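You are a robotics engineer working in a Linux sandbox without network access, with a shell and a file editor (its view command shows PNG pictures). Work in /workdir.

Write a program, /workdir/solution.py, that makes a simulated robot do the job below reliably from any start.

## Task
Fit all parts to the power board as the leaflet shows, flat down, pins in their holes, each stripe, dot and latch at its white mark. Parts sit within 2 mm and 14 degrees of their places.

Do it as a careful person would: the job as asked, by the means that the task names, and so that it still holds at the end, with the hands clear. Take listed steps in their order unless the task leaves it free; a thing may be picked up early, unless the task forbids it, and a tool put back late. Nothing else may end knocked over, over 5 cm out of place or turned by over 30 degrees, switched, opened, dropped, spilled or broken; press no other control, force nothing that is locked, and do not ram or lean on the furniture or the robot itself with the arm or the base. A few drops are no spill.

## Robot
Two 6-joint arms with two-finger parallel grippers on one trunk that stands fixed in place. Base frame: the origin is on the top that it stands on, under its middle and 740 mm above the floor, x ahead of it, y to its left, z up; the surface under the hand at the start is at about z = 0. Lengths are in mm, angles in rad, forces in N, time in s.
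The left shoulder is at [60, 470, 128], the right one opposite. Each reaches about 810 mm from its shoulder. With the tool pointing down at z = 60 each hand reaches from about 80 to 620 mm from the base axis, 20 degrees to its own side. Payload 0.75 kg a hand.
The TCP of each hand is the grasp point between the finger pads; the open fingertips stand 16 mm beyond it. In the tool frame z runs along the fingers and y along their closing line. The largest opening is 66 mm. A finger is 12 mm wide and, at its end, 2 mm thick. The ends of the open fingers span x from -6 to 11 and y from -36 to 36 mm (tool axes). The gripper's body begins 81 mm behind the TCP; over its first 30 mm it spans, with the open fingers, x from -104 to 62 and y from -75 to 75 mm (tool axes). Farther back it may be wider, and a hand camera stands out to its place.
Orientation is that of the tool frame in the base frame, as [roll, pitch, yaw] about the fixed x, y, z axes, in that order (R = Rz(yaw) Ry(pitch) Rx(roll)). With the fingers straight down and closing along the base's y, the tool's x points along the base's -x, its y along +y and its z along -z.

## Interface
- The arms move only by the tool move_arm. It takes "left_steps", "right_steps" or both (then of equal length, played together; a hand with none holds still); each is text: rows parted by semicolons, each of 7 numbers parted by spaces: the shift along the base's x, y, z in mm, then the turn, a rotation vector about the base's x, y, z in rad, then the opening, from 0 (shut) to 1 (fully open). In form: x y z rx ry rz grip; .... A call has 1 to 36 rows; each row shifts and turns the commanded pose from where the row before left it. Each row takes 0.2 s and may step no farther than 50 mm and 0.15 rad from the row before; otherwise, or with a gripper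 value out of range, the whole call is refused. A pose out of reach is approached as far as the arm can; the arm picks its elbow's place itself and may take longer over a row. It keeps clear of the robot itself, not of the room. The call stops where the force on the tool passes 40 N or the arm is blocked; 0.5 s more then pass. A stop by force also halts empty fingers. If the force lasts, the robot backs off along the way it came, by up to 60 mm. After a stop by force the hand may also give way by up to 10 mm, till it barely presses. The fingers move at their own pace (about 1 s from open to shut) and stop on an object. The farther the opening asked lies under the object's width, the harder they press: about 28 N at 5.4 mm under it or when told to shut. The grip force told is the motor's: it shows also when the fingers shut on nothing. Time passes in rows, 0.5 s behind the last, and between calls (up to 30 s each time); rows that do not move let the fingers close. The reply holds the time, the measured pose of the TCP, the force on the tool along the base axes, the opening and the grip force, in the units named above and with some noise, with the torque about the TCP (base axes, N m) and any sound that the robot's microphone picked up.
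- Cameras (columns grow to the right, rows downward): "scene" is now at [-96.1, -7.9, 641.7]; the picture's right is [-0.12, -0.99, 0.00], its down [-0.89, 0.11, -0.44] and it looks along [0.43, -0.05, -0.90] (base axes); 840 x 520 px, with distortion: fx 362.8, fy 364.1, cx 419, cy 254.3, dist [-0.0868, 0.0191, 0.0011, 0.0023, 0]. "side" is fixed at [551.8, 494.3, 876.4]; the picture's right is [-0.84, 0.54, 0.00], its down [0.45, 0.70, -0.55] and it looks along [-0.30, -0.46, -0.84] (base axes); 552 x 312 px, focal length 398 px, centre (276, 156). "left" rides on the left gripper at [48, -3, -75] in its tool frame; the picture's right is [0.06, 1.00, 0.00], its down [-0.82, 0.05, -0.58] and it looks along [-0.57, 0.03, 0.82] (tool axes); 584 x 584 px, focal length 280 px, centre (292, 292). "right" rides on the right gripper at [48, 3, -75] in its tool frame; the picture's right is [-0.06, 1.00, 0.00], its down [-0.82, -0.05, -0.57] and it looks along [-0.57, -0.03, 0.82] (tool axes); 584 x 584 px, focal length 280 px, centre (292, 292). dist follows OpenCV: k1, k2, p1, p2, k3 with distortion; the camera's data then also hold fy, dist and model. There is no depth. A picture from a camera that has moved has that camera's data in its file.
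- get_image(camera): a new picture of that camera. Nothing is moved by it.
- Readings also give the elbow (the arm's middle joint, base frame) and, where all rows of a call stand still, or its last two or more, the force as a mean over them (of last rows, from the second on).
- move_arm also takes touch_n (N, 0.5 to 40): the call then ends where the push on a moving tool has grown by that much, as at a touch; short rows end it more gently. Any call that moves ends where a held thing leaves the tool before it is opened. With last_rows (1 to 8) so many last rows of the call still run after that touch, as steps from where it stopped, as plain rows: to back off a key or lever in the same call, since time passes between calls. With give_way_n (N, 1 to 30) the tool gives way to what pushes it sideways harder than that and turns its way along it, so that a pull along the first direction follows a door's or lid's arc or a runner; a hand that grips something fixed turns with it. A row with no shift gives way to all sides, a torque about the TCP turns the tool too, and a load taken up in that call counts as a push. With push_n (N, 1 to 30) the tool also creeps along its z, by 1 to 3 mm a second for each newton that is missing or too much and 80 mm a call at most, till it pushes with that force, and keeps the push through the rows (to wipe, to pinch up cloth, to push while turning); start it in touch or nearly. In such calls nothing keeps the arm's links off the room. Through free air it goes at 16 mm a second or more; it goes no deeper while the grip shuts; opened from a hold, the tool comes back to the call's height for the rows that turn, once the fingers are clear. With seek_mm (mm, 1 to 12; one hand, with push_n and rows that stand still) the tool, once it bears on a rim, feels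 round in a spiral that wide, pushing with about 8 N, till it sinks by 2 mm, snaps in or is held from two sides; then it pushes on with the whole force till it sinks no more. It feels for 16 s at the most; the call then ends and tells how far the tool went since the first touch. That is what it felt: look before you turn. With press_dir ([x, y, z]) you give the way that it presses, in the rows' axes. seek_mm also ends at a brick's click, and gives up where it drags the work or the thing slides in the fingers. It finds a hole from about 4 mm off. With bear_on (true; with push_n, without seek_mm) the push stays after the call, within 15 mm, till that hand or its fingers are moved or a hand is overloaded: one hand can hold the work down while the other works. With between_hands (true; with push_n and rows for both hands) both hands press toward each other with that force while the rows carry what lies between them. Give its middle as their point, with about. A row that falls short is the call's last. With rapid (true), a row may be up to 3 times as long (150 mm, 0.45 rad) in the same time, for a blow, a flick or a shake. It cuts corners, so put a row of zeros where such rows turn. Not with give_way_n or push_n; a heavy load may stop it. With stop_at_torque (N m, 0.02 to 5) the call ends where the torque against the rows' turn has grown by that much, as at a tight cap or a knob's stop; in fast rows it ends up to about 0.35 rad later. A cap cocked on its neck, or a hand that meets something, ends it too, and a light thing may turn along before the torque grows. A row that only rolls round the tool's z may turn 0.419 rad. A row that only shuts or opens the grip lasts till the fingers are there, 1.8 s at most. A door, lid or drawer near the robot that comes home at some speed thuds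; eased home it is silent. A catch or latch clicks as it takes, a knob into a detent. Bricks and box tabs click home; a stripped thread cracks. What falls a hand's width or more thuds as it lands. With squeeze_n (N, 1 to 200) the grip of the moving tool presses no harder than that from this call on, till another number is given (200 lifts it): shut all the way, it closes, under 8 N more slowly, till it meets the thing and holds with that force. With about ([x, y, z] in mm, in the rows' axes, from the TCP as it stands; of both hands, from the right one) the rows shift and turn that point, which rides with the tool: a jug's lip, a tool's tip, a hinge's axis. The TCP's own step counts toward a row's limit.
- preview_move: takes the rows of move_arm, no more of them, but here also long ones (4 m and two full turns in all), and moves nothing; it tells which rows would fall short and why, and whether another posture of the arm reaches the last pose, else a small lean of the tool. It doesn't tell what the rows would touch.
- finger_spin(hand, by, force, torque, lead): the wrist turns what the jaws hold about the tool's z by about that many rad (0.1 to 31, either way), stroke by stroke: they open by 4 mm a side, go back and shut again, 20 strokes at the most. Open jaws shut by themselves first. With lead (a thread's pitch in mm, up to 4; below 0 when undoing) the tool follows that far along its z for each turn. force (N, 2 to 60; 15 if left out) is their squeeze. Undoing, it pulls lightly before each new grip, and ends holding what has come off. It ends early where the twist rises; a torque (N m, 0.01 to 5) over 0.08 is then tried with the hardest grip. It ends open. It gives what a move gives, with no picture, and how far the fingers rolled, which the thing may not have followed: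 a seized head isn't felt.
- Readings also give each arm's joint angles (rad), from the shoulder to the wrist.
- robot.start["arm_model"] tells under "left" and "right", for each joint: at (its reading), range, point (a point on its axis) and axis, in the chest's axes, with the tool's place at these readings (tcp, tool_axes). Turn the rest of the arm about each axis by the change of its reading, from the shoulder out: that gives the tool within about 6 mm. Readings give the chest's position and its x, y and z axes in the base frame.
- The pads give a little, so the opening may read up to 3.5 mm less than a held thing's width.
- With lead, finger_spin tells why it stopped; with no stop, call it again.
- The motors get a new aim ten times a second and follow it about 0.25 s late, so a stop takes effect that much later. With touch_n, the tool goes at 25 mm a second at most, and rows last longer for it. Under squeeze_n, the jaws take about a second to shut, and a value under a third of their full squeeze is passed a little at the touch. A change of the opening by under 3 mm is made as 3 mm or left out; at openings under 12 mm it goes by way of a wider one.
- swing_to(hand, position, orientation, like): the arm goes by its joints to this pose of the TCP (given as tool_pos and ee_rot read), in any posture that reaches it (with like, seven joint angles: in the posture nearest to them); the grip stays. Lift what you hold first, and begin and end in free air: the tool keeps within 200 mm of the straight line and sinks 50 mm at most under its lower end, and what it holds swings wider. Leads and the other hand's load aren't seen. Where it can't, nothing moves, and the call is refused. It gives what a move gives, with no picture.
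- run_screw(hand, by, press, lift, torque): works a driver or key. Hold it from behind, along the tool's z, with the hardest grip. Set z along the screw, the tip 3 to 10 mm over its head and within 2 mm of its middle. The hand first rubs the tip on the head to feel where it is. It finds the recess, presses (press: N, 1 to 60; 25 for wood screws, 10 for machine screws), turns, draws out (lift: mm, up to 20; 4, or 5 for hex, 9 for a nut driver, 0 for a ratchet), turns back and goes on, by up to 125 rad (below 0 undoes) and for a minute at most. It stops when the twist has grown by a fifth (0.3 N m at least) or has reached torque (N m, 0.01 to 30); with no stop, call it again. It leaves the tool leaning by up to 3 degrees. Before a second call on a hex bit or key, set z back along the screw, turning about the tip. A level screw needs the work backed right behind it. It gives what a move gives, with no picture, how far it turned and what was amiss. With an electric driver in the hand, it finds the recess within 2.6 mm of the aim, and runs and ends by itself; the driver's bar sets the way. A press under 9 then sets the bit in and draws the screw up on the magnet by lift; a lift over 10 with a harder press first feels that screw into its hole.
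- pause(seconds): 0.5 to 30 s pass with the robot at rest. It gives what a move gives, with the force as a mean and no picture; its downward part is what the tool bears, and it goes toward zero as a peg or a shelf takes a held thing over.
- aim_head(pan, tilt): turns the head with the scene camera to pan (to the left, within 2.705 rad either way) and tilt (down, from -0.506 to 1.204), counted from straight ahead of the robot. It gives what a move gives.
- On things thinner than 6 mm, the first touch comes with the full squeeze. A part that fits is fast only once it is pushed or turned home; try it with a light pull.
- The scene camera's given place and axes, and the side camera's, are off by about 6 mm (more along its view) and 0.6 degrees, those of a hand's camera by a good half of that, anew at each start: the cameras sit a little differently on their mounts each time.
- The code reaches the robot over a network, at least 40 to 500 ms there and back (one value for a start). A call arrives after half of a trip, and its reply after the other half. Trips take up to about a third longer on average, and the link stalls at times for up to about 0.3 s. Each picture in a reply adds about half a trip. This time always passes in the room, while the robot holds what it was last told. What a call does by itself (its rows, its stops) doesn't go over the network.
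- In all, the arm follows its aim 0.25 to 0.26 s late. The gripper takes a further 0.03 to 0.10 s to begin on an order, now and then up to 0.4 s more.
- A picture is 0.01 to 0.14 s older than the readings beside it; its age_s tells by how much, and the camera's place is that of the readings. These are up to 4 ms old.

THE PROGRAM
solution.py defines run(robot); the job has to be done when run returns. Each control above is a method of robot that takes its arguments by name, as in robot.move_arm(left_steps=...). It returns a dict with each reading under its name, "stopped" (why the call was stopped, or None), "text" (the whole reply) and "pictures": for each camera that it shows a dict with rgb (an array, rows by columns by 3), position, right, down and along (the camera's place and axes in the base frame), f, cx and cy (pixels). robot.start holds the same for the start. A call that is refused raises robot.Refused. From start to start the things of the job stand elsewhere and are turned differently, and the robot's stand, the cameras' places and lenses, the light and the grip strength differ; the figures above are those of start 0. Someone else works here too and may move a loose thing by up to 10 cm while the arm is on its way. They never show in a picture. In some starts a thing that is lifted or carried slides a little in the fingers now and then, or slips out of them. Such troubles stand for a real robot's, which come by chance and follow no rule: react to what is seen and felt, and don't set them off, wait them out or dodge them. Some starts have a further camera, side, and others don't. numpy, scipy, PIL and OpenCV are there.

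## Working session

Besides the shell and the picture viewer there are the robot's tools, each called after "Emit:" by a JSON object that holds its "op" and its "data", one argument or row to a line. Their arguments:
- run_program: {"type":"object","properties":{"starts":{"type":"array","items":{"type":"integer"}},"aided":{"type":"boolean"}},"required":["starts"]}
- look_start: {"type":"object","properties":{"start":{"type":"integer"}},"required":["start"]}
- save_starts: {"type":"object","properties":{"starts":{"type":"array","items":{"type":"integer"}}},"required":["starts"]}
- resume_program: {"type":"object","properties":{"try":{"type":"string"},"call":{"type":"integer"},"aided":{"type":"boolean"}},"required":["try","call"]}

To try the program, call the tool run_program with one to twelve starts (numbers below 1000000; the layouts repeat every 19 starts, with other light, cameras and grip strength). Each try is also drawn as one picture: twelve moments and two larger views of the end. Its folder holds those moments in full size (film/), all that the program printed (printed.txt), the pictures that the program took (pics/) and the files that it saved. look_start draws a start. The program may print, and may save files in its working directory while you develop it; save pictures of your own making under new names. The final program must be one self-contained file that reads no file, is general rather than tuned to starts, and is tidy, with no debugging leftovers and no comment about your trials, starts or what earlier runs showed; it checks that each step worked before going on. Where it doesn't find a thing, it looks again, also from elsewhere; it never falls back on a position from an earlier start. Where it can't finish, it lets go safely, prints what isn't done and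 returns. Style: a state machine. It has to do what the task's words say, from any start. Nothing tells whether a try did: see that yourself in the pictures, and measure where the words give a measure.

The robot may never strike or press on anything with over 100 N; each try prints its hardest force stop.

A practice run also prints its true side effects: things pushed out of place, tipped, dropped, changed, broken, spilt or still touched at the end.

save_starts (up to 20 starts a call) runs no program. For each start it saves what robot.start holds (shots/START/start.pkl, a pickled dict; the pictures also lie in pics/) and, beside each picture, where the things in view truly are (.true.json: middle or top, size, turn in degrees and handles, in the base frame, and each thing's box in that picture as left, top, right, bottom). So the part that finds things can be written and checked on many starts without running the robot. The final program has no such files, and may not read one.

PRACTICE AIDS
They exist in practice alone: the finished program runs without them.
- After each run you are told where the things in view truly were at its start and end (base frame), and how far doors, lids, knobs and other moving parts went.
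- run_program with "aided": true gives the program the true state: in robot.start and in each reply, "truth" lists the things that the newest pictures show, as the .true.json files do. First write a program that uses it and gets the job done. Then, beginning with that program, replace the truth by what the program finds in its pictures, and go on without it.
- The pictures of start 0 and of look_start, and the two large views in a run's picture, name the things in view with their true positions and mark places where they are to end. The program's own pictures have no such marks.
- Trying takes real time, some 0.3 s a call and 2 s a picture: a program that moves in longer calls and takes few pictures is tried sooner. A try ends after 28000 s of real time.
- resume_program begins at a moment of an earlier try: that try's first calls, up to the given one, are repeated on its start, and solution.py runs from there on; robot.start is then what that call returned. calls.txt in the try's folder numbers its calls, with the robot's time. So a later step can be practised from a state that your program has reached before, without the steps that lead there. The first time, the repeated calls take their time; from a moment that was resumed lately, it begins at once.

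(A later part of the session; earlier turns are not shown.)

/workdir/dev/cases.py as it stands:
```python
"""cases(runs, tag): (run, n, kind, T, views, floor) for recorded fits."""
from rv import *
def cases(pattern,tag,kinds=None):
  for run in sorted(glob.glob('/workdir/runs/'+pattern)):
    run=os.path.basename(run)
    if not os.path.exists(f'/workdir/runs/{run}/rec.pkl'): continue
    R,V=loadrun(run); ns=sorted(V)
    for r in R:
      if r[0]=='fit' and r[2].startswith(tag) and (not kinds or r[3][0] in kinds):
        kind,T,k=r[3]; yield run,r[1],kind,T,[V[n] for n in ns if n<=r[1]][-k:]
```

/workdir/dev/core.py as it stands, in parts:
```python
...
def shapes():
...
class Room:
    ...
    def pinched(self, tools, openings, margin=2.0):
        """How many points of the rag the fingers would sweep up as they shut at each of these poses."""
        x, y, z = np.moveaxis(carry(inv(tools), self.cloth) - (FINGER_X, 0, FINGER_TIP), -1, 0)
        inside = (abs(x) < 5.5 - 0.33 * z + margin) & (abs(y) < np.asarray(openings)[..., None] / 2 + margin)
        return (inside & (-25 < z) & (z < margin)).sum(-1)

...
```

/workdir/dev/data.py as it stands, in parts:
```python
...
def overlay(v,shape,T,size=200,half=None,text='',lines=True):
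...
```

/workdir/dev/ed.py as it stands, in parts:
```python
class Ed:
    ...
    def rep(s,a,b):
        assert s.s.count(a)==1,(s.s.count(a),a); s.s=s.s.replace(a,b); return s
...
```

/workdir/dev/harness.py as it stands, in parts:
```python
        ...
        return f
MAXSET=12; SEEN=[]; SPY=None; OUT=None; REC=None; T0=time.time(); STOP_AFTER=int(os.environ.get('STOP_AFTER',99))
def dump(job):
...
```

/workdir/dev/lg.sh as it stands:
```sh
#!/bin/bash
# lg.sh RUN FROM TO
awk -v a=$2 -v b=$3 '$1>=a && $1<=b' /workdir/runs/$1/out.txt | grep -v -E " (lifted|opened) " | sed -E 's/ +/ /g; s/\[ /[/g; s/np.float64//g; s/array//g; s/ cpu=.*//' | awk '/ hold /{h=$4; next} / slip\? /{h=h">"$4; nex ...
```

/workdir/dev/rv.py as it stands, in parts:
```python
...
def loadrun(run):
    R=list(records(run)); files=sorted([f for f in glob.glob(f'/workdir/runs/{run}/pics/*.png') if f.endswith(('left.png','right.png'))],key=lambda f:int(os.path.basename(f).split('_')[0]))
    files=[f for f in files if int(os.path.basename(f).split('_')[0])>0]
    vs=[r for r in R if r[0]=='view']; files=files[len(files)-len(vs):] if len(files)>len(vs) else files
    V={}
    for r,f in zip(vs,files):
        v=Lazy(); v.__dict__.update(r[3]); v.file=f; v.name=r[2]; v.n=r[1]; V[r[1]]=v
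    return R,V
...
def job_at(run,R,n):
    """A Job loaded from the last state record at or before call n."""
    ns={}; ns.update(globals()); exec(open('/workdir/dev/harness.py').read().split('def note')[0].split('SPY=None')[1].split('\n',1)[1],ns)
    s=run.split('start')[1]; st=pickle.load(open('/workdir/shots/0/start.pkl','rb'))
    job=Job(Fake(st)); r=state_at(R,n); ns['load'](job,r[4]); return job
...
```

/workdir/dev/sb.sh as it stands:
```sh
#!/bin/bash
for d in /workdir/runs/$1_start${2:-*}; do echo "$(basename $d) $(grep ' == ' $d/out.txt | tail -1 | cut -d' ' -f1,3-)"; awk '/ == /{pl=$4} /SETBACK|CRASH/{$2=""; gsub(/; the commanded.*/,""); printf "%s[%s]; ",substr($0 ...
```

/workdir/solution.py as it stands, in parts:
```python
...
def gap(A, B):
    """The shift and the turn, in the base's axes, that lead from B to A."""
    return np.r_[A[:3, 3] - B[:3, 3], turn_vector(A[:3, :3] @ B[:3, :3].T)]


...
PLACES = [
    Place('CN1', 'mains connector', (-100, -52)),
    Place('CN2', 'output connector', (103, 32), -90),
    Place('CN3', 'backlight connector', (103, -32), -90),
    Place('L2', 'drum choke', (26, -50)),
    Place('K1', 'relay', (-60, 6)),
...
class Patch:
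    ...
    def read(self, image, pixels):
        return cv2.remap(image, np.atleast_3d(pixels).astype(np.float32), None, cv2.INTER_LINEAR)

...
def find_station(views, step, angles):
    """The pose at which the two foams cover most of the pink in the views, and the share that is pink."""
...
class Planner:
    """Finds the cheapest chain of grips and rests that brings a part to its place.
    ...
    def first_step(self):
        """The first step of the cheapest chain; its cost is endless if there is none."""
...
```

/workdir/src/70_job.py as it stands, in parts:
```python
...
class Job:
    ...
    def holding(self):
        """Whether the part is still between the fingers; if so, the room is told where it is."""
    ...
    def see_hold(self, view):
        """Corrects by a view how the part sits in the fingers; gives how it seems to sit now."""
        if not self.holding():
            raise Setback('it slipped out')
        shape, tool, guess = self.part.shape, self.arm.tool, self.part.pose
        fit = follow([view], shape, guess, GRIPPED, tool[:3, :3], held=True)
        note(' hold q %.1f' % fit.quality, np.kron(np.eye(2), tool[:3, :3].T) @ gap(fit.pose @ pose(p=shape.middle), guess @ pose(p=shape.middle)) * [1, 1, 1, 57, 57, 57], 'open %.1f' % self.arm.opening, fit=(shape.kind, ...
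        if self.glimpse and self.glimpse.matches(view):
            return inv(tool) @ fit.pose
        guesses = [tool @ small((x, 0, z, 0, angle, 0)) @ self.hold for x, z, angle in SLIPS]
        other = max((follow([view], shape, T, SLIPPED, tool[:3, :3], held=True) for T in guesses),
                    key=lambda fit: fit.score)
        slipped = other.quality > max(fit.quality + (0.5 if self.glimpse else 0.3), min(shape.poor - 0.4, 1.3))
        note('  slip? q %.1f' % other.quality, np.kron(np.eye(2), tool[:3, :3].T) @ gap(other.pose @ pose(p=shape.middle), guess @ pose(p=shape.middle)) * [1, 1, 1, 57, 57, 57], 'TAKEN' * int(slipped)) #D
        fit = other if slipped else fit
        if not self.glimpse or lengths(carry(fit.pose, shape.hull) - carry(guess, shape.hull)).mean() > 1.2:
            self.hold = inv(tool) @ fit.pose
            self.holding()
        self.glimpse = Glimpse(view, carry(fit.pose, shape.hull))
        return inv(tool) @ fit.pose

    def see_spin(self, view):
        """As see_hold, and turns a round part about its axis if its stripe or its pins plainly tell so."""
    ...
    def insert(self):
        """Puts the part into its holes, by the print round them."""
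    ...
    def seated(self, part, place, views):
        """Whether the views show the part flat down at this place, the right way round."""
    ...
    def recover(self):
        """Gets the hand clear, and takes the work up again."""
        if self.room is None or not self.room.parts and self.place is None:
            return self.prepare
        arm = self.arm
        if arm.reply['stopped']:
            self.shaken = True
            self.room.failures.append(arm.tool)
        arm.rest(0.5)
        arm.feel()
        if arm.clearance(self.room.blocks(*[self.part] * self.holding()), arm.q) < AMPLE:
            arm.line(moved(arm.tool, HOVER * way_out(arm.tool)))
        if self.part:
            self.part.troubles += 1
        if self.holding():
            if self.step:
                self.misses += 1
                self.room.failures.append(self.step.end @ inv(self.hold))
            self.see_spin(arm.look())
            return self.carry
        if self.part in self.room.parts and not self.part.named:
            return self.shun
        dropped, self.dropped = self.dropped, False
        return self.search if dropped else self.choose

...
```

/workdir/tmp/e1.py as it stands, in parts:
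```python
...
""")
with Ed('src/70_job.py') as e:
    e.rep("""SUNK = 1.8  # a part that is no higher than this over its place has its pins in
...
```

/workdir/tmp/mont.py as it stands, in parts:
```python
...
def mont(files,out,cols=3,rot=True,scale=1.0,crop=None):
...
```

```bash
cd /workdir; python3 - <<'E'
import sys; sys.path.insert(0,'dev')
from ed import Ed
with Ed('src/70_job.py') as e:
    e.rep("""        slipped = other.quality > max(fit.quality + (0.5 if self.glimpse else 0.3), min(shape.poor - 0.4, 1.3))
""","""        least = min(shape.poor - 0.4, 1.3) - 1.3 * self.misses
        slipped = other.quality > max(fit.quality + (0.5 if self.glimpse else 0.3), least)
""")
    e.rep("""                self.misses += 1
""","""                self.misses, self.glimpse = self.misses + 1, None
""")
E
cd dev; sed -i 's/MAXSET=12/MAXSET=21/' harness.py; bash go.sh 99 8200; cd ..; python3 -c "import ast;ast.parse(open('solution.py').read())"; cp -r src tmp/src_027; ls STOP 2>/dev/null; cd dev; export PYTHONPATH=.:$PYTHONPATH; python3 - <<'E'
from cases import *
# smoke test of the changed paths
R,V=loadrun('026_start52'); job=job_at('026_start52',R,1310); job.holding()
print(Planner(job.room,job.arms,job.part,job.place,job.arm).first_step().cost)
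R,V=loadrun('026_start58'); job=job_at('026_start58',R,1266); job.holding()
print(Planner(job.room,job.arms,job.part,job.place,job.arm).first_step().cost)
job=job_at('026_start58',R,1676); job.holding(); v=V[max(n for n in V if n<=1676)]; job.arm.q=v.q; job.arm.opening=v.opening; h=job.hold; job.see_spin(v); print(np.degrees(gap(job.hold,h)[3:]))
print(job.room.pinched(job.arm.tool,30.,margin=6))
for run,n,kind,T,vs in list(cases('026_start57','CHECK',['mains connector']))[-4:]:
    R,V=loadrun(run); job=job_at(run,R,n-1); p=[p for p in job.room.parts if p.shape.kind==kind][0]; print(n,job.seated(p,PLACES[0],vs))
vs=[V[n] for n in sorted(V)[10:20]]; print(find_station(vs,2.0,np.radians(np.arange(-5,6)))[1])
E
```

```text
2636 lines
21.895877838134766
32.86006164550781
[-25.39   0.09  21.06]
0
137 True
1442 False
1480 True
1498 False
0.833698570728302
```

Emit:
{"op": "run_program", "data": {
  "starts": [59,61,62,64,66,67,68,69,70,71,77,79]
}}

```text
start 59: the program ran to its end; ended at 3055 s after 1422 calls; force stops 0; side effects: none; picture: runs/027_start59/film.png
truly, at the start (base frame, mm): power board middle [360.0, 10.0, 19.0], turned -90.0 degrees; mains connector middle [204.0, 296.0, 8.0], turned -104.0 degrees; output connector middle [318.0, -269.0, 19.0], turned -11.0 degrees; backlight connector middle [188.0, -274.0, 5.0], turned -131.0 degrees; relay middle [270.0, 191.0, 20.0], turned 0.0 degrees; drum choke middle [218.0, 148.0, 14.0], turned 170.0 degrees; film capacitor middle [240.0, 16.0, 14.0], turned 80.0 degrees; film capacitor middle [355.0, 299.0, 22.0], turned 0.0 degrees; line choke middle [355.0, 245.0, 23.0], turned -90.0 degrees; small transformer middle [388.0, 198.0, 21.0], turned -90.0 degrees; large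 transformer middle [488.0, 194.0, 24.0], turned 108.0 degrees; small capacitor middle [209.0, -345.0, 7.0], turned -77.0 degrees; small capacitor middle [321.0, -178.0, 23.0], turned 0.0 degrees; small capacitor middle [355.0, -225.0, 22.0], turned 0.0 degrees; small capacitor middle [506.0, -316.0, 13.0], turned -175.0 degrees; heat sink middle [466.0, 361.0, 9.0], turned -24.0 degrees
truly, at the end (base frame, mm): power board middle [359.0, 11.0, 19.0], turned -90.0 degrees; mains connector middle [308.0, 110.0, 28.0], turned -90.0 degrees; output connector middle [392.0, -93.0, 28.0], turned 180.0 degrees; backlight connector middle [328.0, -93.0, 28.0], turned -180.0 degrees; relay middle [365.0, 71.0, 30.0], turned -90.0 degrees; drum choke middle [310.0, -16.0, 30.0], turned 90.0 degrees; film capacitor middle [351.0, 109.0, 32.0], turned 90.0 degrees; film capacitor middle [411.0, 70.0, 32.0], turned -89.0 degrees; line choke middle [399.0, 110.0, 33.0], turned -90.0 degrees; small transformer middle [313.0, 68.0, 31.0], turned -90.0 degrees; large transformer middle [357.0, -16.0, 35.0], turned -90.0 degrees; small capacitor middle [308.0, -58.0, 32.0], turned 92.0 degrees; small capacitor middle [410.0, -59.0, 32.0], turned -87.0 degrees; small capacitor middle [376.0, -58.0, 32.0], turned -85.0 degrees; small capacitor middle [342.0, -58.0, 32.0], turned 83.0 degrees; heat sink middle [343.0, 26.0, 38.0], turned -90.0 degrees
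All parts are fitted.
fitted 17 setbacks 6.5 cpu 170 rss 268

start 61: the program ran to its end; ended at 2249 s after 1445 calls; force stops 0; side effects: none; picture: runs/027_start61/film.png
truly, at the start (base frame, mm): power board middle [360.0, -40.0, 19.0], turned -90.0 degrees; mains connector middle [252.0, 295.0, 6.0], turned -166.0 degrees; output connector middle [499.0, -323.0, 13.0], turned -124.0 degrees; backlight connector middle [299.0, -399.0, 5.0], turned -90.0 degrees; relay middle [121.0, 151.0, 10.0], turned 130.0 degrees; drum choke middle [195.0, -227.0, 7.0], turned -165.0 degrees; film capacitor middle [219.0, 73.0, 14.0], turned 9.0 degrees; film capacitor middle [355.0, 249.0, 22.0], turned 0.0 degrees; line choke middle [355.0, 195.0, 23.0], turned -90.0 degrees; small transformer middle [484.0, -28.0, 19.0], turned 166.0 degrees; large transformer middle [517.0, 178.0, 20.0], turned 30.0 degrees; small capacitor middle [150.0, -301.0, 7.0], turned -38.0 degrees; small capacitor middle [520.0, 37.0, 6.0], turned 151.0 degrees; small capacitor middle [355.0, -275.0, 22.0], turned 0.0 degrees; small capacitor middle [343.0, -431.0, 7.0], turned 92.0 degrees; heat sink middle [409.0, 308.0, 9.0], turned 179.0 degrees
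truly, at the end (base frame, mm): power board middle [360.0, -40.0, 19.0], turned -90.0 degrees; mains connector middle [309.0, 60.0, 28.0], turned -89.0 degrees; output connector middle [392.0, -143.0, 28.0], turned 180.0 degrees; backlight connector middle [328.0, -144.0, 28.0], turned 180.0 degrees; relay middle [366.0, 21.0, 30.0], turned -90.0 degrees; drum choke middle [310.0, -65.0, 30.0], turned 99.0 degrees; film capacitor middle [352.0, 59.0, 32.0], turned 90.0 degrees; film capacitor middle [412.0, 20.0, 32.0], turned 90.0 degrees; line choke middle [401.0, 60.0, 33.0], turned -90.0 degrees; small transformer middle [314.0, 19.0, 31.0], turned -91.0 degrees; large transformer middle [358.0, -66.0, 35.0], turned -90.0 degrees; small capacitor middle [343.0, -109.0, 32.0], turned 92.0 degrees; small capacitor middle [377.0, -109.0, 32.0], turned -93.0 degrees; small capacitor middle [411.0, -109.0, 32.0], turned -94.0 degrees; small capacitor middle [309.0, -108.0, 32.0], turned 93.0 degrees; heat sink middle [344.0, -23.0, 38.0], turned -90.0 degrees
All parts are fitted.
fitted 17 setbacks 10.5 cpu 172 rss 282

start 62: the program ran to its end; ended at 2958 s after 1640 calls; force stops 0; side effects: none; picture: runs/027_start62/film.png
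truly, at the start (base frame, mm): power board middle [360.0, -40.0, 19.0], turned -90.0 degrees; mains connector middle [223.0, 183.0, 14.0], turned -135.0 degrees; output connector middle [492.0, -270.0, 13.0], turned 106.0 degrees; backlight connector middle [196.0, -355.0, 5.0], turned 150.0 degrees; relay middle [204.0, 307.0, 8.0], turned 43.0 degrees; drum choke middle [238.0, -181.0, 14.0], turned -45.0 degrees; film capacitor middle [227.0, -42.0, 14.0], turned 74.0 degrees; film capacitor middle [355.0, 249.0, 22.0], turned 0.0 degrees; line choke middle [353.0, 302.0, 11.0], turned -86.0 degrees; small transformer middle [355.0, 141.0, 21.0], turned 90.0 degrees; large transformer middle [482.0, 150.0, 25.0], turned -42.0 degrees; small capacitor middle [155.0, -273.0, 7.0], turned 163.0 degrees; small capacitor middle [482.0, -202.0, 17.0], turned 77.0 degrees; small capacitor middle [525.0, -319.0, 6.0], turned 176.0 degrees; small capacitor middle [398.0, -323.0, 23.0], turned -45.0 degrees; heat sink middle [445.0, 320.0, 9.0], turned 173.0 degrees
truly, at the end (base frame, mm): power board middle [361.0, -40.0, 19.0], turned -90.0 degrees; mains connector middle [310.0, 60.0, 28.0], turned -90.0 degrees; output connector middle [393.0, -144.0, 28.0], turned -180.0 degrees; backlight connector middle [329.0, -144.0, 28.0], turned 180.0 degrees; relay middle [367.0, 20.0, 30.0], turned -90.0 degrees; drum choke middle [310.0, -66.0, 30.0], turned -90.0 degrees; film capacitor middle [352.0, 60.0, 32.0], turned 90.0 degrees; film capacitor middle [412.0, 20.0, 32.0], turned -90.0 degrees; line choke middle [401.0, 59.0, 33.0], turned -90.0 degrees; small transformer middle [314.0, 18.0, 31.0], turned -90.0 degrees; large transformer middle [359.0, -66.0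, 35.0], turned -90.0 degrees; small capacitor middle [343.0, -109.0, 32.0], turned 92.0 degrees; small capacitor middle [411.0, -109.0, 32.0], turned -91.0 degrees; small capacitor middle [310.0, -109.0, 32.0], turned 91.0 degrees; small capacitor middle [377.0, -109.0, 32.0], turned -84.0 degrees; heat sink middle [345.0, -24.0, 38.0], turned -90.0 degrees
All parts are fitted.
fitted 17 setbacks 13.0 cpu 178 rss 269

start 64: the program ran to its end; ended at 2580 s after 1360 calls; force stops 0; side effects: none; picture: runs/027_start64/film.png
truly, at the start (base frame, mm): power board middle [310.0, 10.0, 19.0], turned -90.0 degrees; mains connector middle [142.0, 327.0, 6.0], turned 107.0 degrees; output connector middle [429.0, -329.0, 6.0], turned -5.0 degrees; backlight connector middle [203.0, -342.0, 5.0], turned 47.0 degrees; relay middle [169.0, 73.0, 18.0], turned -14.0 degrees; drum choke middle [126.0, 14.0, 7.0], turned -141.0 degrees; film capacitor middle [156.0, -61.0, 12.0], turned -9.0 degrees; film capacitor middle [460.0, 281.0, 14.0], turned -84.0 degrees; line choke middle [305.0, 245.0, 23.0], turned -90.0 degrees; small transformer middle [366.0, 172.0, 21.0], turned -1.0 degrees; large transformer middle [432.0, 194.0, 25.0], turned 160.0 degrees; small capacitor middle [133.0, -244.0, 7.0], turned 29.0 degrees; small capacitor middle [420.0, 130.0, 15.0], turned -30.0 degrees; small capacitor middle [393.0, -321.0, 7.0], turned 83.0 degrees; small capacitor middle [468.0, -237.0, 6.0], turned 16.0 degrees; heat sink middle [390.0, 301.0, 28.0], turned 0.0 degrees
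truly, at the end (base frame, mm): power board middle [308.0, 11.0, 19.0], turned -89.0 degrees; mains connector middle [257.0, 110.0, 28.0], turned -89.0 degrees; output connector middle [340.0, -92.0, 28.0], turned -180.0 degrees; backlight connector middle [277.0, -93.0, 28.0], turned -179.0 degrees; relay middle [313.0, 72.0, 30.0], turned -89.0 degrees; drum choke middle [258.0, -16.0, 30.0], turned 92.0 degrees; film capacitor middle [299.0, 110.0, 32.0], turned -90.0 degrees; film capacitor middle [360.0, 71.0, 32.0], turned 90.0 degrees; line choke middle [347.0, 110.0, 33.0], turned -90.0 degrees; small transformer middle [261.0, 69.0, 31.0], turned -90.0 degrees; large transformer middle [306.0, -15.0, 35.0], turned -89.0 degrees; small capacitor middle [291.0, -58.0, 32.0], turned 86.0 degrees; small capacitor middle [360.0, -58.0, 32.0], turned -87.0 degrees; small capacitor middle [258.0, -58.0, 32.0], turned 86.0 degrees; small capacitor middle [326.0, -58.0, 32.0], turned -86.0 degrees; heat sink middle [292.0, 27.0, 38.0], turned -89.0 degrees
All parts are fitted.
fitted 17 setbacks 9.0 cpu 162 rss 270

start 66: the program ran to its end; ended at 2099 s after 1259 calls; force stops 0; side effects: none; picture: runs/027_start66/film.png
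truly, at the start (base frame, mm): power board middle [310.0, 10.0, 19.0], turned -90.0 degrees; mains connector middle [202.0, 356.0, 9.0], turned 0.0 degrees; output connector middle [471.0, -290.0, 9.0], turned -73.0 degrees; backlight connector middle [125.0, -336.0, 5.0], turned 50.0 degrees; relay middle [98.0, 258.0, 10.0], turned -8.0 degrees; drum choke middle [82.0, -107.0, 7.0], turned 25.0 degrees; film capacitor middle [165.0, 16.0, 14.0], turned -17.0 degrees; film capacitor middle [305.0, 299.0, 22.0], turned 0.0 degrees; line choke middle [305.0, 245.0, 23.0], turned -90.0 degrees; small transformer middle [305.0, 191.0, 21.0], turned 90.0 degrees; large transformer middle [437.0, 181.0, 25.0], turned -47.0 degrees; small capacitor middle [228.0, -327.0, 6.0], turned -1.0 degrees; small capacitor middle [421.0, -76.0, 14.0], turned -139.0 degrees; small capacitor middle [305.0, -225.0, 22.0], turned 0.0 degrees; small capacitor middle [268.0, -315.0, 12.0], turned 169.0 degrees; heat sink middle [390.0, 302.0, 28.0], turned 0.0 degrees
truly, at the end (base frame, mm): power board middle [310.0, 11.0, 19.0], turned -90.0 degrees; mains connector middle [259.0, 111.0, 28.0], turned -90.0 degrees; output connector middle [343.0, -93.0, 28.0], turned -179.0 degrees; backlight connector middle [278.0, -94.0, 28.0], turned 180.0 degrees; relay middle [315.0, 71.0, 30.0], turned -90.0 degrees; drum choke middle [260.0, -15.0, 30.0], turned -94.0 degrees; film capacitor middle [302.0, 110.0, 32.0], turned -90.0 degrees; film capacitor middle [362.0, 70.0, 32.0], turned -90.0 degrees; line choke middle [350.0, 110.0, 33.0], turned -90.0 degrees; small transformer middle [263.0, 68.0, 31.0], turned -90.0 degrees; large transformer middle [307.0, -15.0, 35.0],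 turned -90.0 degrees; small capacitor middle [259.0, -58.0, 32.0], turned 94.0 degrees; small capacitor middle [361.0, -58.0, 32.0], turned -85.0 degrees; small capacitor middle [327.0, -58.0, 32.0], turned -88.0 degrees; small capacitor middle [293.0, -58.0, 32.0], turned 87.0 degrees; heat sink middle [294.0, 27.0, 38.0], turned -90.0 degrees
All parts are fitted.
fitted 17 setbacks 8.5 cpu 150 rss 268

start 67: the program ran to its end; ended at 3072 s after 1643 calls; force stops 0; side effects: none; picture: runs/027_start67/film.png
truly, at the start (base frame, mm): power board middle [310.0, 10.0, 19.0], turned -90.0 degrees; mains connector middle [130.0, 87.0, 6.0], turned 80.0 degrees; output connector middle [447.0, -238.0, 13.0], turned -172.0 degrees; backlight connector middle [172.0, -242.0, 14.0], turned -82.0 degrees; relay middle [143.0, 239.0, 10.0], turned 8.0 degrees; drum choke middle [207.0, -38.0, 14.0], turned -116.0 degrees; film capacitor middle [108.0, -12.0, 6.0], turned 30.0 degrees; film capacitor middle [450.0, 291.0, 14.0], turned -146.0 degrees; line choke middle [305.0, 245.0, 23.0], turned -90.0 degrees; small transformer middle [427.0, 68.0, 19.0], turned -88.0 degrees; large transformer middle [390.0, 191.0, 25.0], turned -90.0 degrees; small capacitor middle [253.0, -387.0, 7.0], turned -141.0 degrees; small capacitor middle [443.0, -67.0, 14.0], turned -52.0 degrees; small capacitor middle [342.0, -269.0, 23.0], turned -180.0 degrees; small capacitor middle [381.0, -270.0, 23.0], turned -143.0 degrees; heat sink middle [404.0, 358.0, 9.0], turned -159.0 degrees
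truly, at the end (base frame, mm): power board middle [311.0, 9.0, 19.0], turned -90.0 degrees; mains connector middle [261.0, 109.0, 28.0], turned -90.0 degrees; output connector middle [343.0, -95.0, 28.0], turned 180.0 degrees; backlight connector middle [278.0, -95.0, 28.0], turned 180.0 degrees; relay middle [317.0, 70.0, 30.0], turned -90.0 degrees; drum choke middle [261.0, -18.0, 32.0], turned 89.0 degrees; film capacitor middle [303.0, 108.0, 32.0], turned -90.0 degrees; film capacitor middle [363.0, 69.0, 32.0], turned 90.0 degrees; line choke middle [351.0, 109.0, 33.0], turned -90.0 degrees; small transformer middle [265.0, 67.0, 31.0], turned -90.0 degrees; large transformer middle [309.0, -16.0, 35.0], turned -90.0 degrees; small capacitor middle [260.0, -59.0, 32.0], turned 86.0 degrees; small capacitor middle [362.0, -60.0, 32.0], turned -88.0 degrees; small capacitor middle [327.0, -60.0, 32.0], turned -87.0 degrees; small capacitor middle [294.0, -59.0, 32.0], turned 93.0 degrees; heat sink middle [295.0, 25.0, 38.0], turned -90.0 degrees
All parts are fitted.
fitted 17 setbacks 12.0 cpu 186 rss 294

start 68: the program ran to its end; ended at 3217 s after 1583 calls; force stops 0; side effects: none; picture: runs/027_start68/film.png
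truly, at the start (base frame, mm): power board middle [360.0, -40.0, 19.0], turned -90.0 degrees; mains connector middle [118.0, 158.0, 5.0], turned -74.0 degrees; output connector middle [499.0, -310.0, 13.0], turned 127.0 degrees; backlight connector middle [293.0, -415.0, 5.0], turned -4.0 degrees; relay middle [197.0, 209.0, 10.0], turned -5.0 degrees; drum choke middle [157.0, -165.0, 7.0], turned -156.0 degrees; film capacitor middle [194.0, 168.0, 9.0], turned 41.0 degrees; film capacitor middle [309.0, 272.0, 20.0], turned 93.0 degrees; line choke middle [355.0, 195.0, 23.0], turned -90.0 degrees; small transformer middle [429.0, 137.0, 21.0], turned -110.0 degrees; large transformer middle [517.0, 24.0, 20.0], turned 152.0 degrees; small capacitor middle [227.0, -265.0, 17.0], turned -89.0 degrees; small capacitor middle [474.0, -173.0, 14.0], turned -8.0 degrees; small capacitor middle [318.0, -333.0, 23.0], turned 0.0 degrees; small capacitor middle [483.0, -388.0, 7.0], turned 168.0 degrees; heat sink middle [440.0, 252.0, 28.0], turned 0.0 degrees
truly, at the end (base frame, mm): power board middle [358.0, -38.0, 19.0], turned -90.0 degrees; mains connector middle [307.0, 61.0, 28.0], turned -90.0 degrees; output connector middle [391.0, -142.0, 28.0], turned -180.0 degrees; backlight connector middle [326.0, -142.0, 28.0], turned -180.0 degrees; relay middle [363.0, 22.0, 30.0], turned -90.0 degrees; drum choke middle [308.0, -65.0, 30.0], turned -87.0 degrees; film capacitor middle [350.0, 61.0, 32.0], turned -90.0 degrees; film capacitor middle [409.0, 22.0, 32.0], turned 90.0 degrees; line choke middle [398.0, 60.0, 33.0], turned -89.0 degrees; small transformer middle [311.0, 20.0, 31.0], turned -90.0 degrees; large transformer middle [356.0, -64.0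, 35.0], turned -90.0 degrees; small capacitor middle [375.0, -107.0, 32.0], turned -90.0 degrees; small capacitor middle [409.0, -107.0, 32.0], turned -87.0 degrees; small capacitor middle [341.0, -108.0, 32.0], turned 87.0 degrees; small capacitor middle [308.0, -108.0, 32.0], turned 91.0 degrees; heat sink middle [342.0, -23.0, 38.0], turned -90.0 degrees
All parts are fitted.
fitted 17 setbacks 12.5 cpu 179 rss 268

start 69: the program ran to its end; ended at 2647 s after 1824 calls; force stops 0; side effects: none; picture: runs/027_start69/film.png
truly, at the start (base frame, mm): power board middle [360.0, -40.0, 19.0], turned -90.0 degrees; mains connector middle [158.0, 118.0, 5.0], turned 34.0 degrees; output connector middle [485.0, -382.0, 13.0], turned 128.0 degrees; backlight connector middle [194.0, -311.0, 9.0], turned 119.0 degrees; relay middle [247.0, 42.0, 18.0], turned 114.0 degrees; drum choke middle [219.0, -242.0, 14.0], turned 2.0 degrees; film capacitor middle [164.0, 177.0, 6.0], turned -72.0 degrees; film capacitor middle [510.0, 220.0, 14.0], turned -97.0 degrees; line choke middle [298.0, 301.0, 8.0], turned 16.0 degrees; small transformer middle [520.0, 33.0, 11.0], turned 121.0 degrees; large transformer middle [477.0, 140.0, 25.0], turned -158.0 degrees; small capacitor middle [267.0, -410.0, 7.0], turned -45.0 degrees; small capacitor middle [465.0, -107.0, 14.0], turned -154.0 degrees; small capacitor middle [360.0, -369.0, 8.0], turned -178.0 degrees; small capacitor middle [526.0, -316.0, 7.0], turned 179.0 degrees; heat sink middle [401.0, 310.0, 9.0], turned 24.0 degrees
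truly, at the end (base frame, mm): power board middle [363.0, -41.0, 19.0], turned -90.0 degrees; mains connector middle [313.0, 59.0, 28.0], turned -91.0 degrees; output connector middle [395.0, -145.0, 28.0], turned 180.0 degrees; backlight connector middle [330.0, -144.0, 28.0], turned 180.0 degrees; relay middle [369.0, 19.0, 30.0], turned -91.0 degrees; drum choke middle [312.0, -66.0, 30.0], turned 82.0 degrees; film capacitor middle [356.0, 58.0, 32.0], turned -90.0 degrees; film capacitor middle [416.0, 19.0, 32.0], turned -90.0 degrees; line choke middle [403.0, 58.0, 33.0], turned -91.0 degrees; small transformer middle [317.0, 17.0, 31.0], turned -90.0 degrees; large transformer middle [361.0, -66.0, 35.0], turned -90.0 degrees; small capacitor middle [311.0, -109.0, 32.0], turned 89.0 degrees; small capacitor middle [414.0, -110.0, 32.0], turned -88.0 degrees; small capacitor middle [345.0, -109.0, 32.0], turned 91.0 degrees; small capacitor middle [379.0, -109.0, 32.0], turned -90.0 degrees; heat sink middle [347.0, -25.0, 38.0], turned -90.0 degrees
All parts are fitted.
fitted 17 setbacks 18.0 cpu 183 rss 268

start 70: the program ran to its end; ended at 4266 s after 2340 calls; force stops 0; side effects: none; picture: runs/027_start70/film.png
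truly, at the start (base frame, mm): power board middle [360.0, -40.0, 19.0], turned -90.0 degrees; mains connector middle [218.0, 197.0, 13.0], turned 149.0 degrees; output connector middle [486.0, -383.0, 6.0], turned 0.0 degrees; backlight connector middle [299.0, -404.0, 5.0], turned -6.0 degrees; relay middle [177.0, 80.0, 10.0], turned 43.0 degrees; drum choke middle [173.0, -188.0, 7.0], turned 5.0 degrees; film capacitor middle [203.0, 281.0, 11.0], turned -128.0 degrees; film capacitor middle [319.0, 300.0, 12.0], turned -166.0 degrees; line choke middle [355.0, 195.0, 23.0], turned -90.0 degrees; small transformer middle [483.0, 152.0, 20.0], turned -56.0 degrees; large transformer middle [491.0, 89.0, 23.0], turned 71.0 degrees; small capacitor middle [222.0, -418.0, 7.0], turned -43.0 degrees; small capacitor middle [401.0, -207.0, 23.0], turned 180.0 degrees; small capacitor middle [322.0, -275.0, 23.0], turned 31.0 degrees; small capacitor middle [499.0, -259.0, 14.0], turned 131.0 degrees; heat sink middle [438.0, 304.0, 9.0], turned 48.0 degrees
truly, at the end (base frame, mm): power board middle [359.0, -40.0, 19.0], turned -90.0 degrees; mains connector middle [309.0, 60.0, 28.0], turned -90.0 degrees; output connector middle [390.0, -145.0, 28.0], turned 179.0 degrees; backlight connector middle [326.0, -143.0, 28.0], turned 180.0 degrees; relay middle [366.0, 20.0, 30.0], turned -91.0 degrees; drum choke middle [309.0, -66.0, 30.0], turned -97.0 degrees; film capacitor middle [412.0, 19.0, 32.0], turned 90.0 degrees; film capacitor middle [351.0, 59.0, 32.0], turned -91.0 degrees; line choke middle [400.0, 59.0, 33.0], turned 90.0 degrees; small transformer middle [313.0, 18.0, 31.0], turned -91.0 degrees; large transformer middle [357.0, -65.0, 35.0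], turned -90.0 degrees; small capacitor middle [342.0, -108.0, 32.0], turned 92.0 degrees; small capacitor middle [409.0, -109.0, 32.0], turned -95.0 degrees; small capacitor middle [308.0, -108.0, 32.0], turned 91.0 degrees; small capacitor middle [375.0, -109.0, 32.0], turned -83.0 degrees; heat sink middle [411.0, -68.0, 38.0], turned -90.0 degrees
All parts are fitted.
fitted 17 setbacks 28.5 cpu 287 rss 268

start 71: the program ran to its end; ended at 3422 s after 2084 calls; force stops 0; side effects: none; picture: runs/027_start71/film.png
truly, at the start (base frame, mm): power board middle [360.0, -40.0, 19.0], turned -90.0 degrees; mains connector middle [200.0, 254.0, 8.0], turned 65.0 degrees; output connector middle [491.0, -369.0, 5.0], turned -179.0 degrees; backlight connector middle [273.0, -425.0, 5.0], turned -140.0 degrees; relay middle [223.0, -3.0, 18.0], turned 128.0 degrees; drum choke middle [230.0, -120.0, 14.0], turned -127.0 degrees; film capacitor middle [240.0, -56.0, 14.0], turned 12.0 degrees; film capacitor middle [473.0, 285.0, 13.0], turned -86.0 degrees; line choke middle [421.0, 195.0, 23.0], turned -46.0 degrees; small transformer middle [483.0, 42.0, 19.0], turned 46.0 degrees; large transformer middle [440.0, 141.0, 25.0], turned -90.0 degrees; small capacitor middle [188.0, -347.0, 6.0], turned 87.0 degrees; small capacitor middle [413.0, -226.0, 23.0], turned -151.0 degrees; small capacitor middle [369.0, -323.0, 23.0], turned 135.0 degrees; small capacitor middle [441.0, -383.0, 7.0], turned 22.0 degrees; heat sink middle [440.0, 252.0, 28.0], turned 0.0 degrees
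truly, at the end (base frame, mm): power board middle [358.0, -41.0, 19.0], turned -90.0 degrees; mains connector middle [308.0, 60.0, 28.0], turned -91.0 degrees; output connector middle [390.0, -144.0, 28.0], turned -180.0 degrees; backlight connector middle [326.0, -144.0, 28.0], turned 179.0 degrees; relay middle [364.0, 19.0, 30.0], turned -90.0 degrees; drum choke middle [308.0, -66.0, 30.0], turned -91.0 degrees; film capacitor middle [351.0, 58.0, 32.0], turned 90.0 degrees; film capacitor middle [411.0, 20.0, 32.0], turned 90.0 degrees; line choke middle [399.0, 58.0, 33.0], turned -89.0 degrees; small transformer middle [312.0, 18.0, 31.0], turned -91.0 degrees; large transformer middle [356.0, -67.0, 35.0], turned -90.0 degrees; small capacitor middle [375.0, -110.0, 32.0], turned -92.0 degrees; small capacitor middle [307.0, -110.0, 32.0], turned 86.0 degrees; small capacitor middle [409.0, -110.0, 32.0], turned -89.0 degrees; small capacitor middle [341.0, -109.0, 32.0], turned 93.0 degrees; heat sink middle [343.0, -24.0, 38.0], turned -90.0 degrees
All parts are fitted.
fitted 17 setbacks 18.0 cpu 186 rss 268

start 77: the program ran to its end; ended at 3998 s after 2072 calls; force stops 0; side effects: none; picture: runs/027_start77/film.png
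truly, at the start (base frame, mm): power board middle [360.0, -40.0, 19.0], turned -90.0 degrees; mains connector middle [185.0, 190.0, 5.0], turned -109.0 degrees; output connector middle [441.0, -329.0, 18.0], turned -90.0 degrees; backlight connector middle [261.0, -451.0, 5.0], turned -168.0 degrees; relay middle [173.0, 120.0, 10.0], turned -78.0 degrees; drum choke middle [240.0, -36.0, 15.0], turned -97.0 degrees; film capacitor middle [202.0, 41.0, 10.0], turned 71.0 degrees; film capacitor middle [355.0, 249.0, 22.0], turned 0.0 degrees; line choke middle [355.0, 195.0, 23.0], turned -90.0 degrees; small transformer middle [326.0, 137.0, 21.0], turned -123.0 degrees; large transformer middle [490.0, 137.0, 24.0], turned 146.0 degrees; small capacitor middle [152.0, -369.0, 7.0], turned 24.0 degrees; small capacitor middle [499.0, -116.0, 14.0], turned 103.0 degrees; small capacitor middle [470.0, -369.0, 8.0], turned -180.0 degrees; small capacitor middle [515.0, -325.0, 12.0], turned 66.0 degrees; heat sink middle [484.0, 244.0, 27.0], turned 103.0 degrees
truly, at the end (base frame, mm): power board middle [359.0, -39.0, 19.0], turned -90.0 degrees; mains connector middle [308.0, 61.0, 28.0], turned -90.0 degrees; output connector middle [392.0, -143.0, 28.0], turned -180.0 degrees; backlight connector middle [327.0, -143.0, 28.0], turned -180.0 degrees; relay middle [366.0, 20.0, 30.0], turned -90.0 degrees; drum choke middle [310.0, -66.0, 30.0], turned -97.0 degrees; film capacitor middle [351.0, 60.0, 32.0], turned -90.0 degrees; film capacitor middle [411.0, 20.0, 32.0], turned -90.0 degrees; line choke middle [400.0, 60.0, 33.0], turned -90.0 degrees; small transformer middle [313.0, 18.0, 31.0], turned -90.0 degrees; large transformer middle [357.0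, -66.0, 35.0], turned -90.0 degrees; small capacitor middle [309.0, -108.0, 32.0], turned 94.0 degrees; small capacitor middle [410.0, -109.0, 32.0], turned -87.0 degrees; small capacitor middle [343.0, -109.0, 32.0], turned 91.0 degrees; small capacitor middle [376.0, -108.0, 32.0], turned -88.0 degrees; heat sink middle [343.0, -23.0, 38.0], turned -90.0 degrees
All parts are fitted.
fitted 17 setbacks 20.5 cpu 220 rss 298

start 79: the program ran to its end; ended at 2642 s after 1677 calls; force stops 0; side effects: none; picture: runs/027_start79/film.png
truly, at the start (base frame, mm): power board middle [310.0, 10.0, 19.0], turned -90.0 degrees; mains connector middle [196.0, 336.0, 8.0], turned 179.0 degrees; output connector middle [312.0, -328.0, 6.0], turned 11.0 degrees; backlight connector middle [188.0, -410.0, 5.0], turned -10.0 degrees; relay middle [180.0, 195.0, 20.0], turned 35.0 degrees; drum choke middle [180.0, 36.0, 14.0], turned 37.0 degrees; film capacitor middle [154.0, 338.0, 10.0], turned 107.0 degrees; film capacitor middle [343.0, 260.0, 20.0], turned 177.0 degrees; line choke middle [305.0, 245.0, 23.0], turned -90.0 degrees; small transformer middle [438.0, -69.0, 19.0], turned -34.0 degrees; large transformer middle [438.0, 42.0, 23.0], turned 135.0 degrees; small capacitor middle [94.0, -193.0, 7.0], turned 110.0 degrees; small capacitor middle [357.0, -175.0, 23.0], turned -174.0 degrees; small capacitor middle [443.0, -291.0, 14.0], turned 45.0 degrees; small capacitor middle [364.0, -284.0, 23.0], turned -106.0 degrees; heat sink middle [314.0, 364.0, 9.0], turned 16.0 degrees
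truly, at the end (base frame, mm): power board middle [310.0, 10.0, 19.0], turned -90.0 degrees; mains connector middle [259.0, 109.0, 28.0], turned -90.0 degrees; output connector middle [342.0, -94.0, 28.0], turned 180.0 degrees; backlight connector middle [278.0, -95.0, 28.0], turned 180.0 degrees; relay middle [316.0, 69.0, 30.0], turned -90.0 degrees; drum choke middle [261.0, -16.0, 30.0], turned -90.0 degrees; film capacitor middle [362.0, 69.0, 32.0], turned 90.0 degrees; film capacitor middle [302.0, 109.0, 32.0], turned 90.0 degrees; line choke middle [350.0, 109.0, 33.0], turned -90.0 degrees; small transformer middle [264.0, 68.0, 31.0], turned -91.0 degrees; large transformer middle [308.0, -16.0, 35.0], turned -90.0 degrees; small capacitor middle [293.0, -59.0, 32.0], turned 85.0 degrees; small capacitor middle [361.0, -59.0, 32.0], turned -86.0 degrees; small capacitor middle [259.0, -59.0, 32.0], turned 91.0 degrees; small capacitor middle [327.0, -60.0, 32.0], turned -93.0 degrees; heat sink middle [295.0, 26.0, 38.0], turned -90.0 degrees
All parts are fitted.
fitted 17 setbacks 13.0 cpu 178 rss 267
```

```bash
cd /workdir
bash dev/sb.sh 027 | cut -c1-900; grep -E "CHECK L2" runs/027_start67/out.txt | cut -c1-150; ls runs/027_start67 runs/027_start67/film
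```

```text
027_start59 1421 finish C2 t=3049 cpu=170 real=6954
807 insert nodrop[C2]; 1374 review[Q1]; 1403 review[C2]; 
027_start61 1444 finish D1 t=2243 cpu=172 real=4108
1393 review[Q1]; 1424 review[D1]; 
027_start62 1639 finish Q1 t=2953 cpu=178 real=5759
462 shun[K1]; 1619 review[Q1]; 
027_start64 1359 finish Q1 t=2575 cpu=162 real=6010
1343 review[Q1]; 
027_start66 1258 finish Q1 t=2094 cpu=150 real=4182
1238 review[Q1]; 
027_start67 1642 finish Q1 t=3067 cpu=186 real=6495
1029 insert nodrop[C3]; 1477 grasp the fingers may have caught the rag[Q1]; 1626 review[Q1]; 
027_start68 1582 finish Q1 t=3209 cpu=179 real=6656
208 grasp it is not where it was[CN3]; 215 shun[CN3]; 533 insert nodrop[K1]; 1486 review[Q1]; 1540 review[K1]; 1564 review[Q1]; 
027_start69 1823 finish Q1 t=2641 cpu=183 real=5451
240 grasp it is not where it was[CN3]; 247 shun[CN3]; 1572 insert nodrop[D1]; 1642 insert nodrop[D1]; 1805 review[Q1]; 
027_start70 2339 finish Q1 t=4260 cpu=287 real=8156
320 set_down the arm fell short[L2]; 444 stand nodrop[L2]; 530 stand nodrop[L2]; 703 stand no straight way[L2]; 1374 insert nodrop[C3]; 1443 insert nodrop[C3]; 1512 stand nodrop[C3]; 1931 stand nodrop[C1]; 2145 shun[Q1]; 2158 shun[Q1]; 2170 shun[Q1]; 2244 shun[Q1]; 2319 review[Q1]; 
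027_start71 2083 finish Q1 t=3418 cpu=186 real=7777
445 stand no straight way[L2]; 1032 insert nodrop[C2]; 1101 insert nodrop[C2]; 1172 stand nodrop[C2]; 1449 insert nodrop[C3]; 1518 insert nodrop[C3]; 1589 stand nodrop[C3]; 2065 review[Q1]; 
027_start77 2071 finish D1 t=3991 cpu=220 real=7916
305 stand no straight way[L2]; 390 stand no straight way[L2]; 420 stand the arm fell short[L2]; 807 lift stopped in row 4 (left hand): the held thing left the tool[T2]; 865 draw_out it slipped out[T2]; 867 recover stopped in row 1 (left hand): the held thing left the too[T2]; 1330 stand nodrop[C4]; 1399 stand nodrop[C4]; 1694 lift stopped in row 5 (left hand): the held thing left the tool[C1]; 1751 lift stopped in row 5 (left hand): the held thing left the tool[C1]; 1994 review[Q1]; 2020 review[Q1]; 2049 review[D1]; 
027_start79 1676 finish Q1 t=2637 cpu=178 real=5949
415 stand nodrop[L2]; 491 stand stopped in row 5 (right hand): the held thing left the tool[L2]; 1164 shun[C4]; 1418 insert nodrop[C5]; 1660 review[Q1]; 
454 CHECK L2 q 1.7 tight 1.5 [ 0.5  1.3  0.  -0.   0.  -0.2] [   0.6   -1.2    2.4  -14.8  -24.  -108.5]
1634 CHECK L2 q 1.9 tight 1.9 [ 0.3  1.1  0.  -0.   0.  -0.4] [  0.5  -1.    1.7 -18.8  17.6  84.6]
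runs/027_start67:
calls.txt
film
film.png
out.txt
pics
printed.txt
rec.pkl
solution.py

runs/027_start67/film:
00_0s.png
01_44s.png
02_159s.png
03_259s.png
04_412s.png
05_779s.png
06_963s.png
07_1317s.png
08_1621s.png
09_2023s.png
10_2787s.png
11_3072s.png
```

```bash
cd /workdir/dev; export PYTHONPATH=.:$PYTHONPATH; bash lg.sh 027_start67 418 456 | cut -c1-150; cat > ../tmp/h3.py <<'E'
from cases import *
ims=[]
for run,n,kind,T,vs in cases('027_start67','CHECK',['drum choke']):
    if n<500:
      for v in vs: ims+=[overlay(v,shapes()[kind],T,250,shapes()[kind].radius+7,text=f'{run[-2:]} {v.n}',lines=l) for l in (0,1)]
k=0
for run,n,kind,T,vs in cases('027_start67',' hold',['drum choke']):
    if 436<n<450: ims+=[overlay(vs[0],shapes()[kind],T,250,shapes()[kind].radius+7,text=f'{run[-2:]} {n}',lines=1)]
for run,n,kind,T,vs in cases('027_start66','CHECK',['drum choke']):
    if n<600:
      for v in vs: ims+=[overlay(v,shapes()[kind],T,250,shapes()[kind].radius+7,text=f'{run[-2:]} {v.n}',lines=l) for l in (0,1)]
mont(ims,'/workdir/tmp/a.png',6,False)
E
python3 ../tmp/h3.py
```

```text
419 sight q 2.8 [-0.1 0.1 -0. 0. 0. 0.1]
421 arrived [0.5 0.9 -0.4] [0.2 0.1 -0.2] dz 0.5 [1.3 -1.1 4. ]
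422 sight q 2.6 [0.2 -0.2 -0. 0. 0. 0.3]
423 shut 11.5 of 12.2 32.9
draw_out 424 draw 10.4 [-0.8 0.2 -6.1] 11.5
lift carry 426 carry cost 2.5 final [263.7 -12.5 24. ]
insert 428 miss [-2.1 0.4 36.3 1.3 0.4 -0.1] [1.7 -2.1 3.2] q 1.2 54
430 miss [0.6 0.6 16.9 0.1 0.2 0.1] [0.1 -2.4 2.3] q 1.1 53
432 miss [1.4 0.2 7.8 0.2 0.2 0.4] [0.5 -1. 3.5] q 1.7 51
435 miss [-0. -1.3 1.3 -2.2 -0.1 0.3] [0.9 0.1 6.1] q 1.2 48
437 miss [0.1 -1.1 1.3 -2.4 0.1 0.2] [3.6 -10.2 5.9] q 1.4 48
437 trial failed
439 miss [1.7 1.6 37. -0.6 -0.5 -0.1] [-0.2 0.6 -5. ] q 1.4 52
441 miss [-0.6 -0.2 14.1 0.1 0.4 -0.1] [0.7 -1.6 3.3] q 1.4 52
443 miss [-0.3 0.5 8.8 0.1 0.4 -0.1] [1. -1.5 3.7] q 1.5 52
446 miss [0.3 1.1 -1.2 0.1 0.5 0. ] [-0.8 1.7 8.7] q 1.7 48
446 in after 0 0 [0. 0. 0.]
check 454 CHECK L2 q 1.7 tight 1.5 [0.5 1.3 0. -0. 0. -0.2] [0.6 -1.2 2.4 -14.8 -24. -108.5]
choose examine K1 
```

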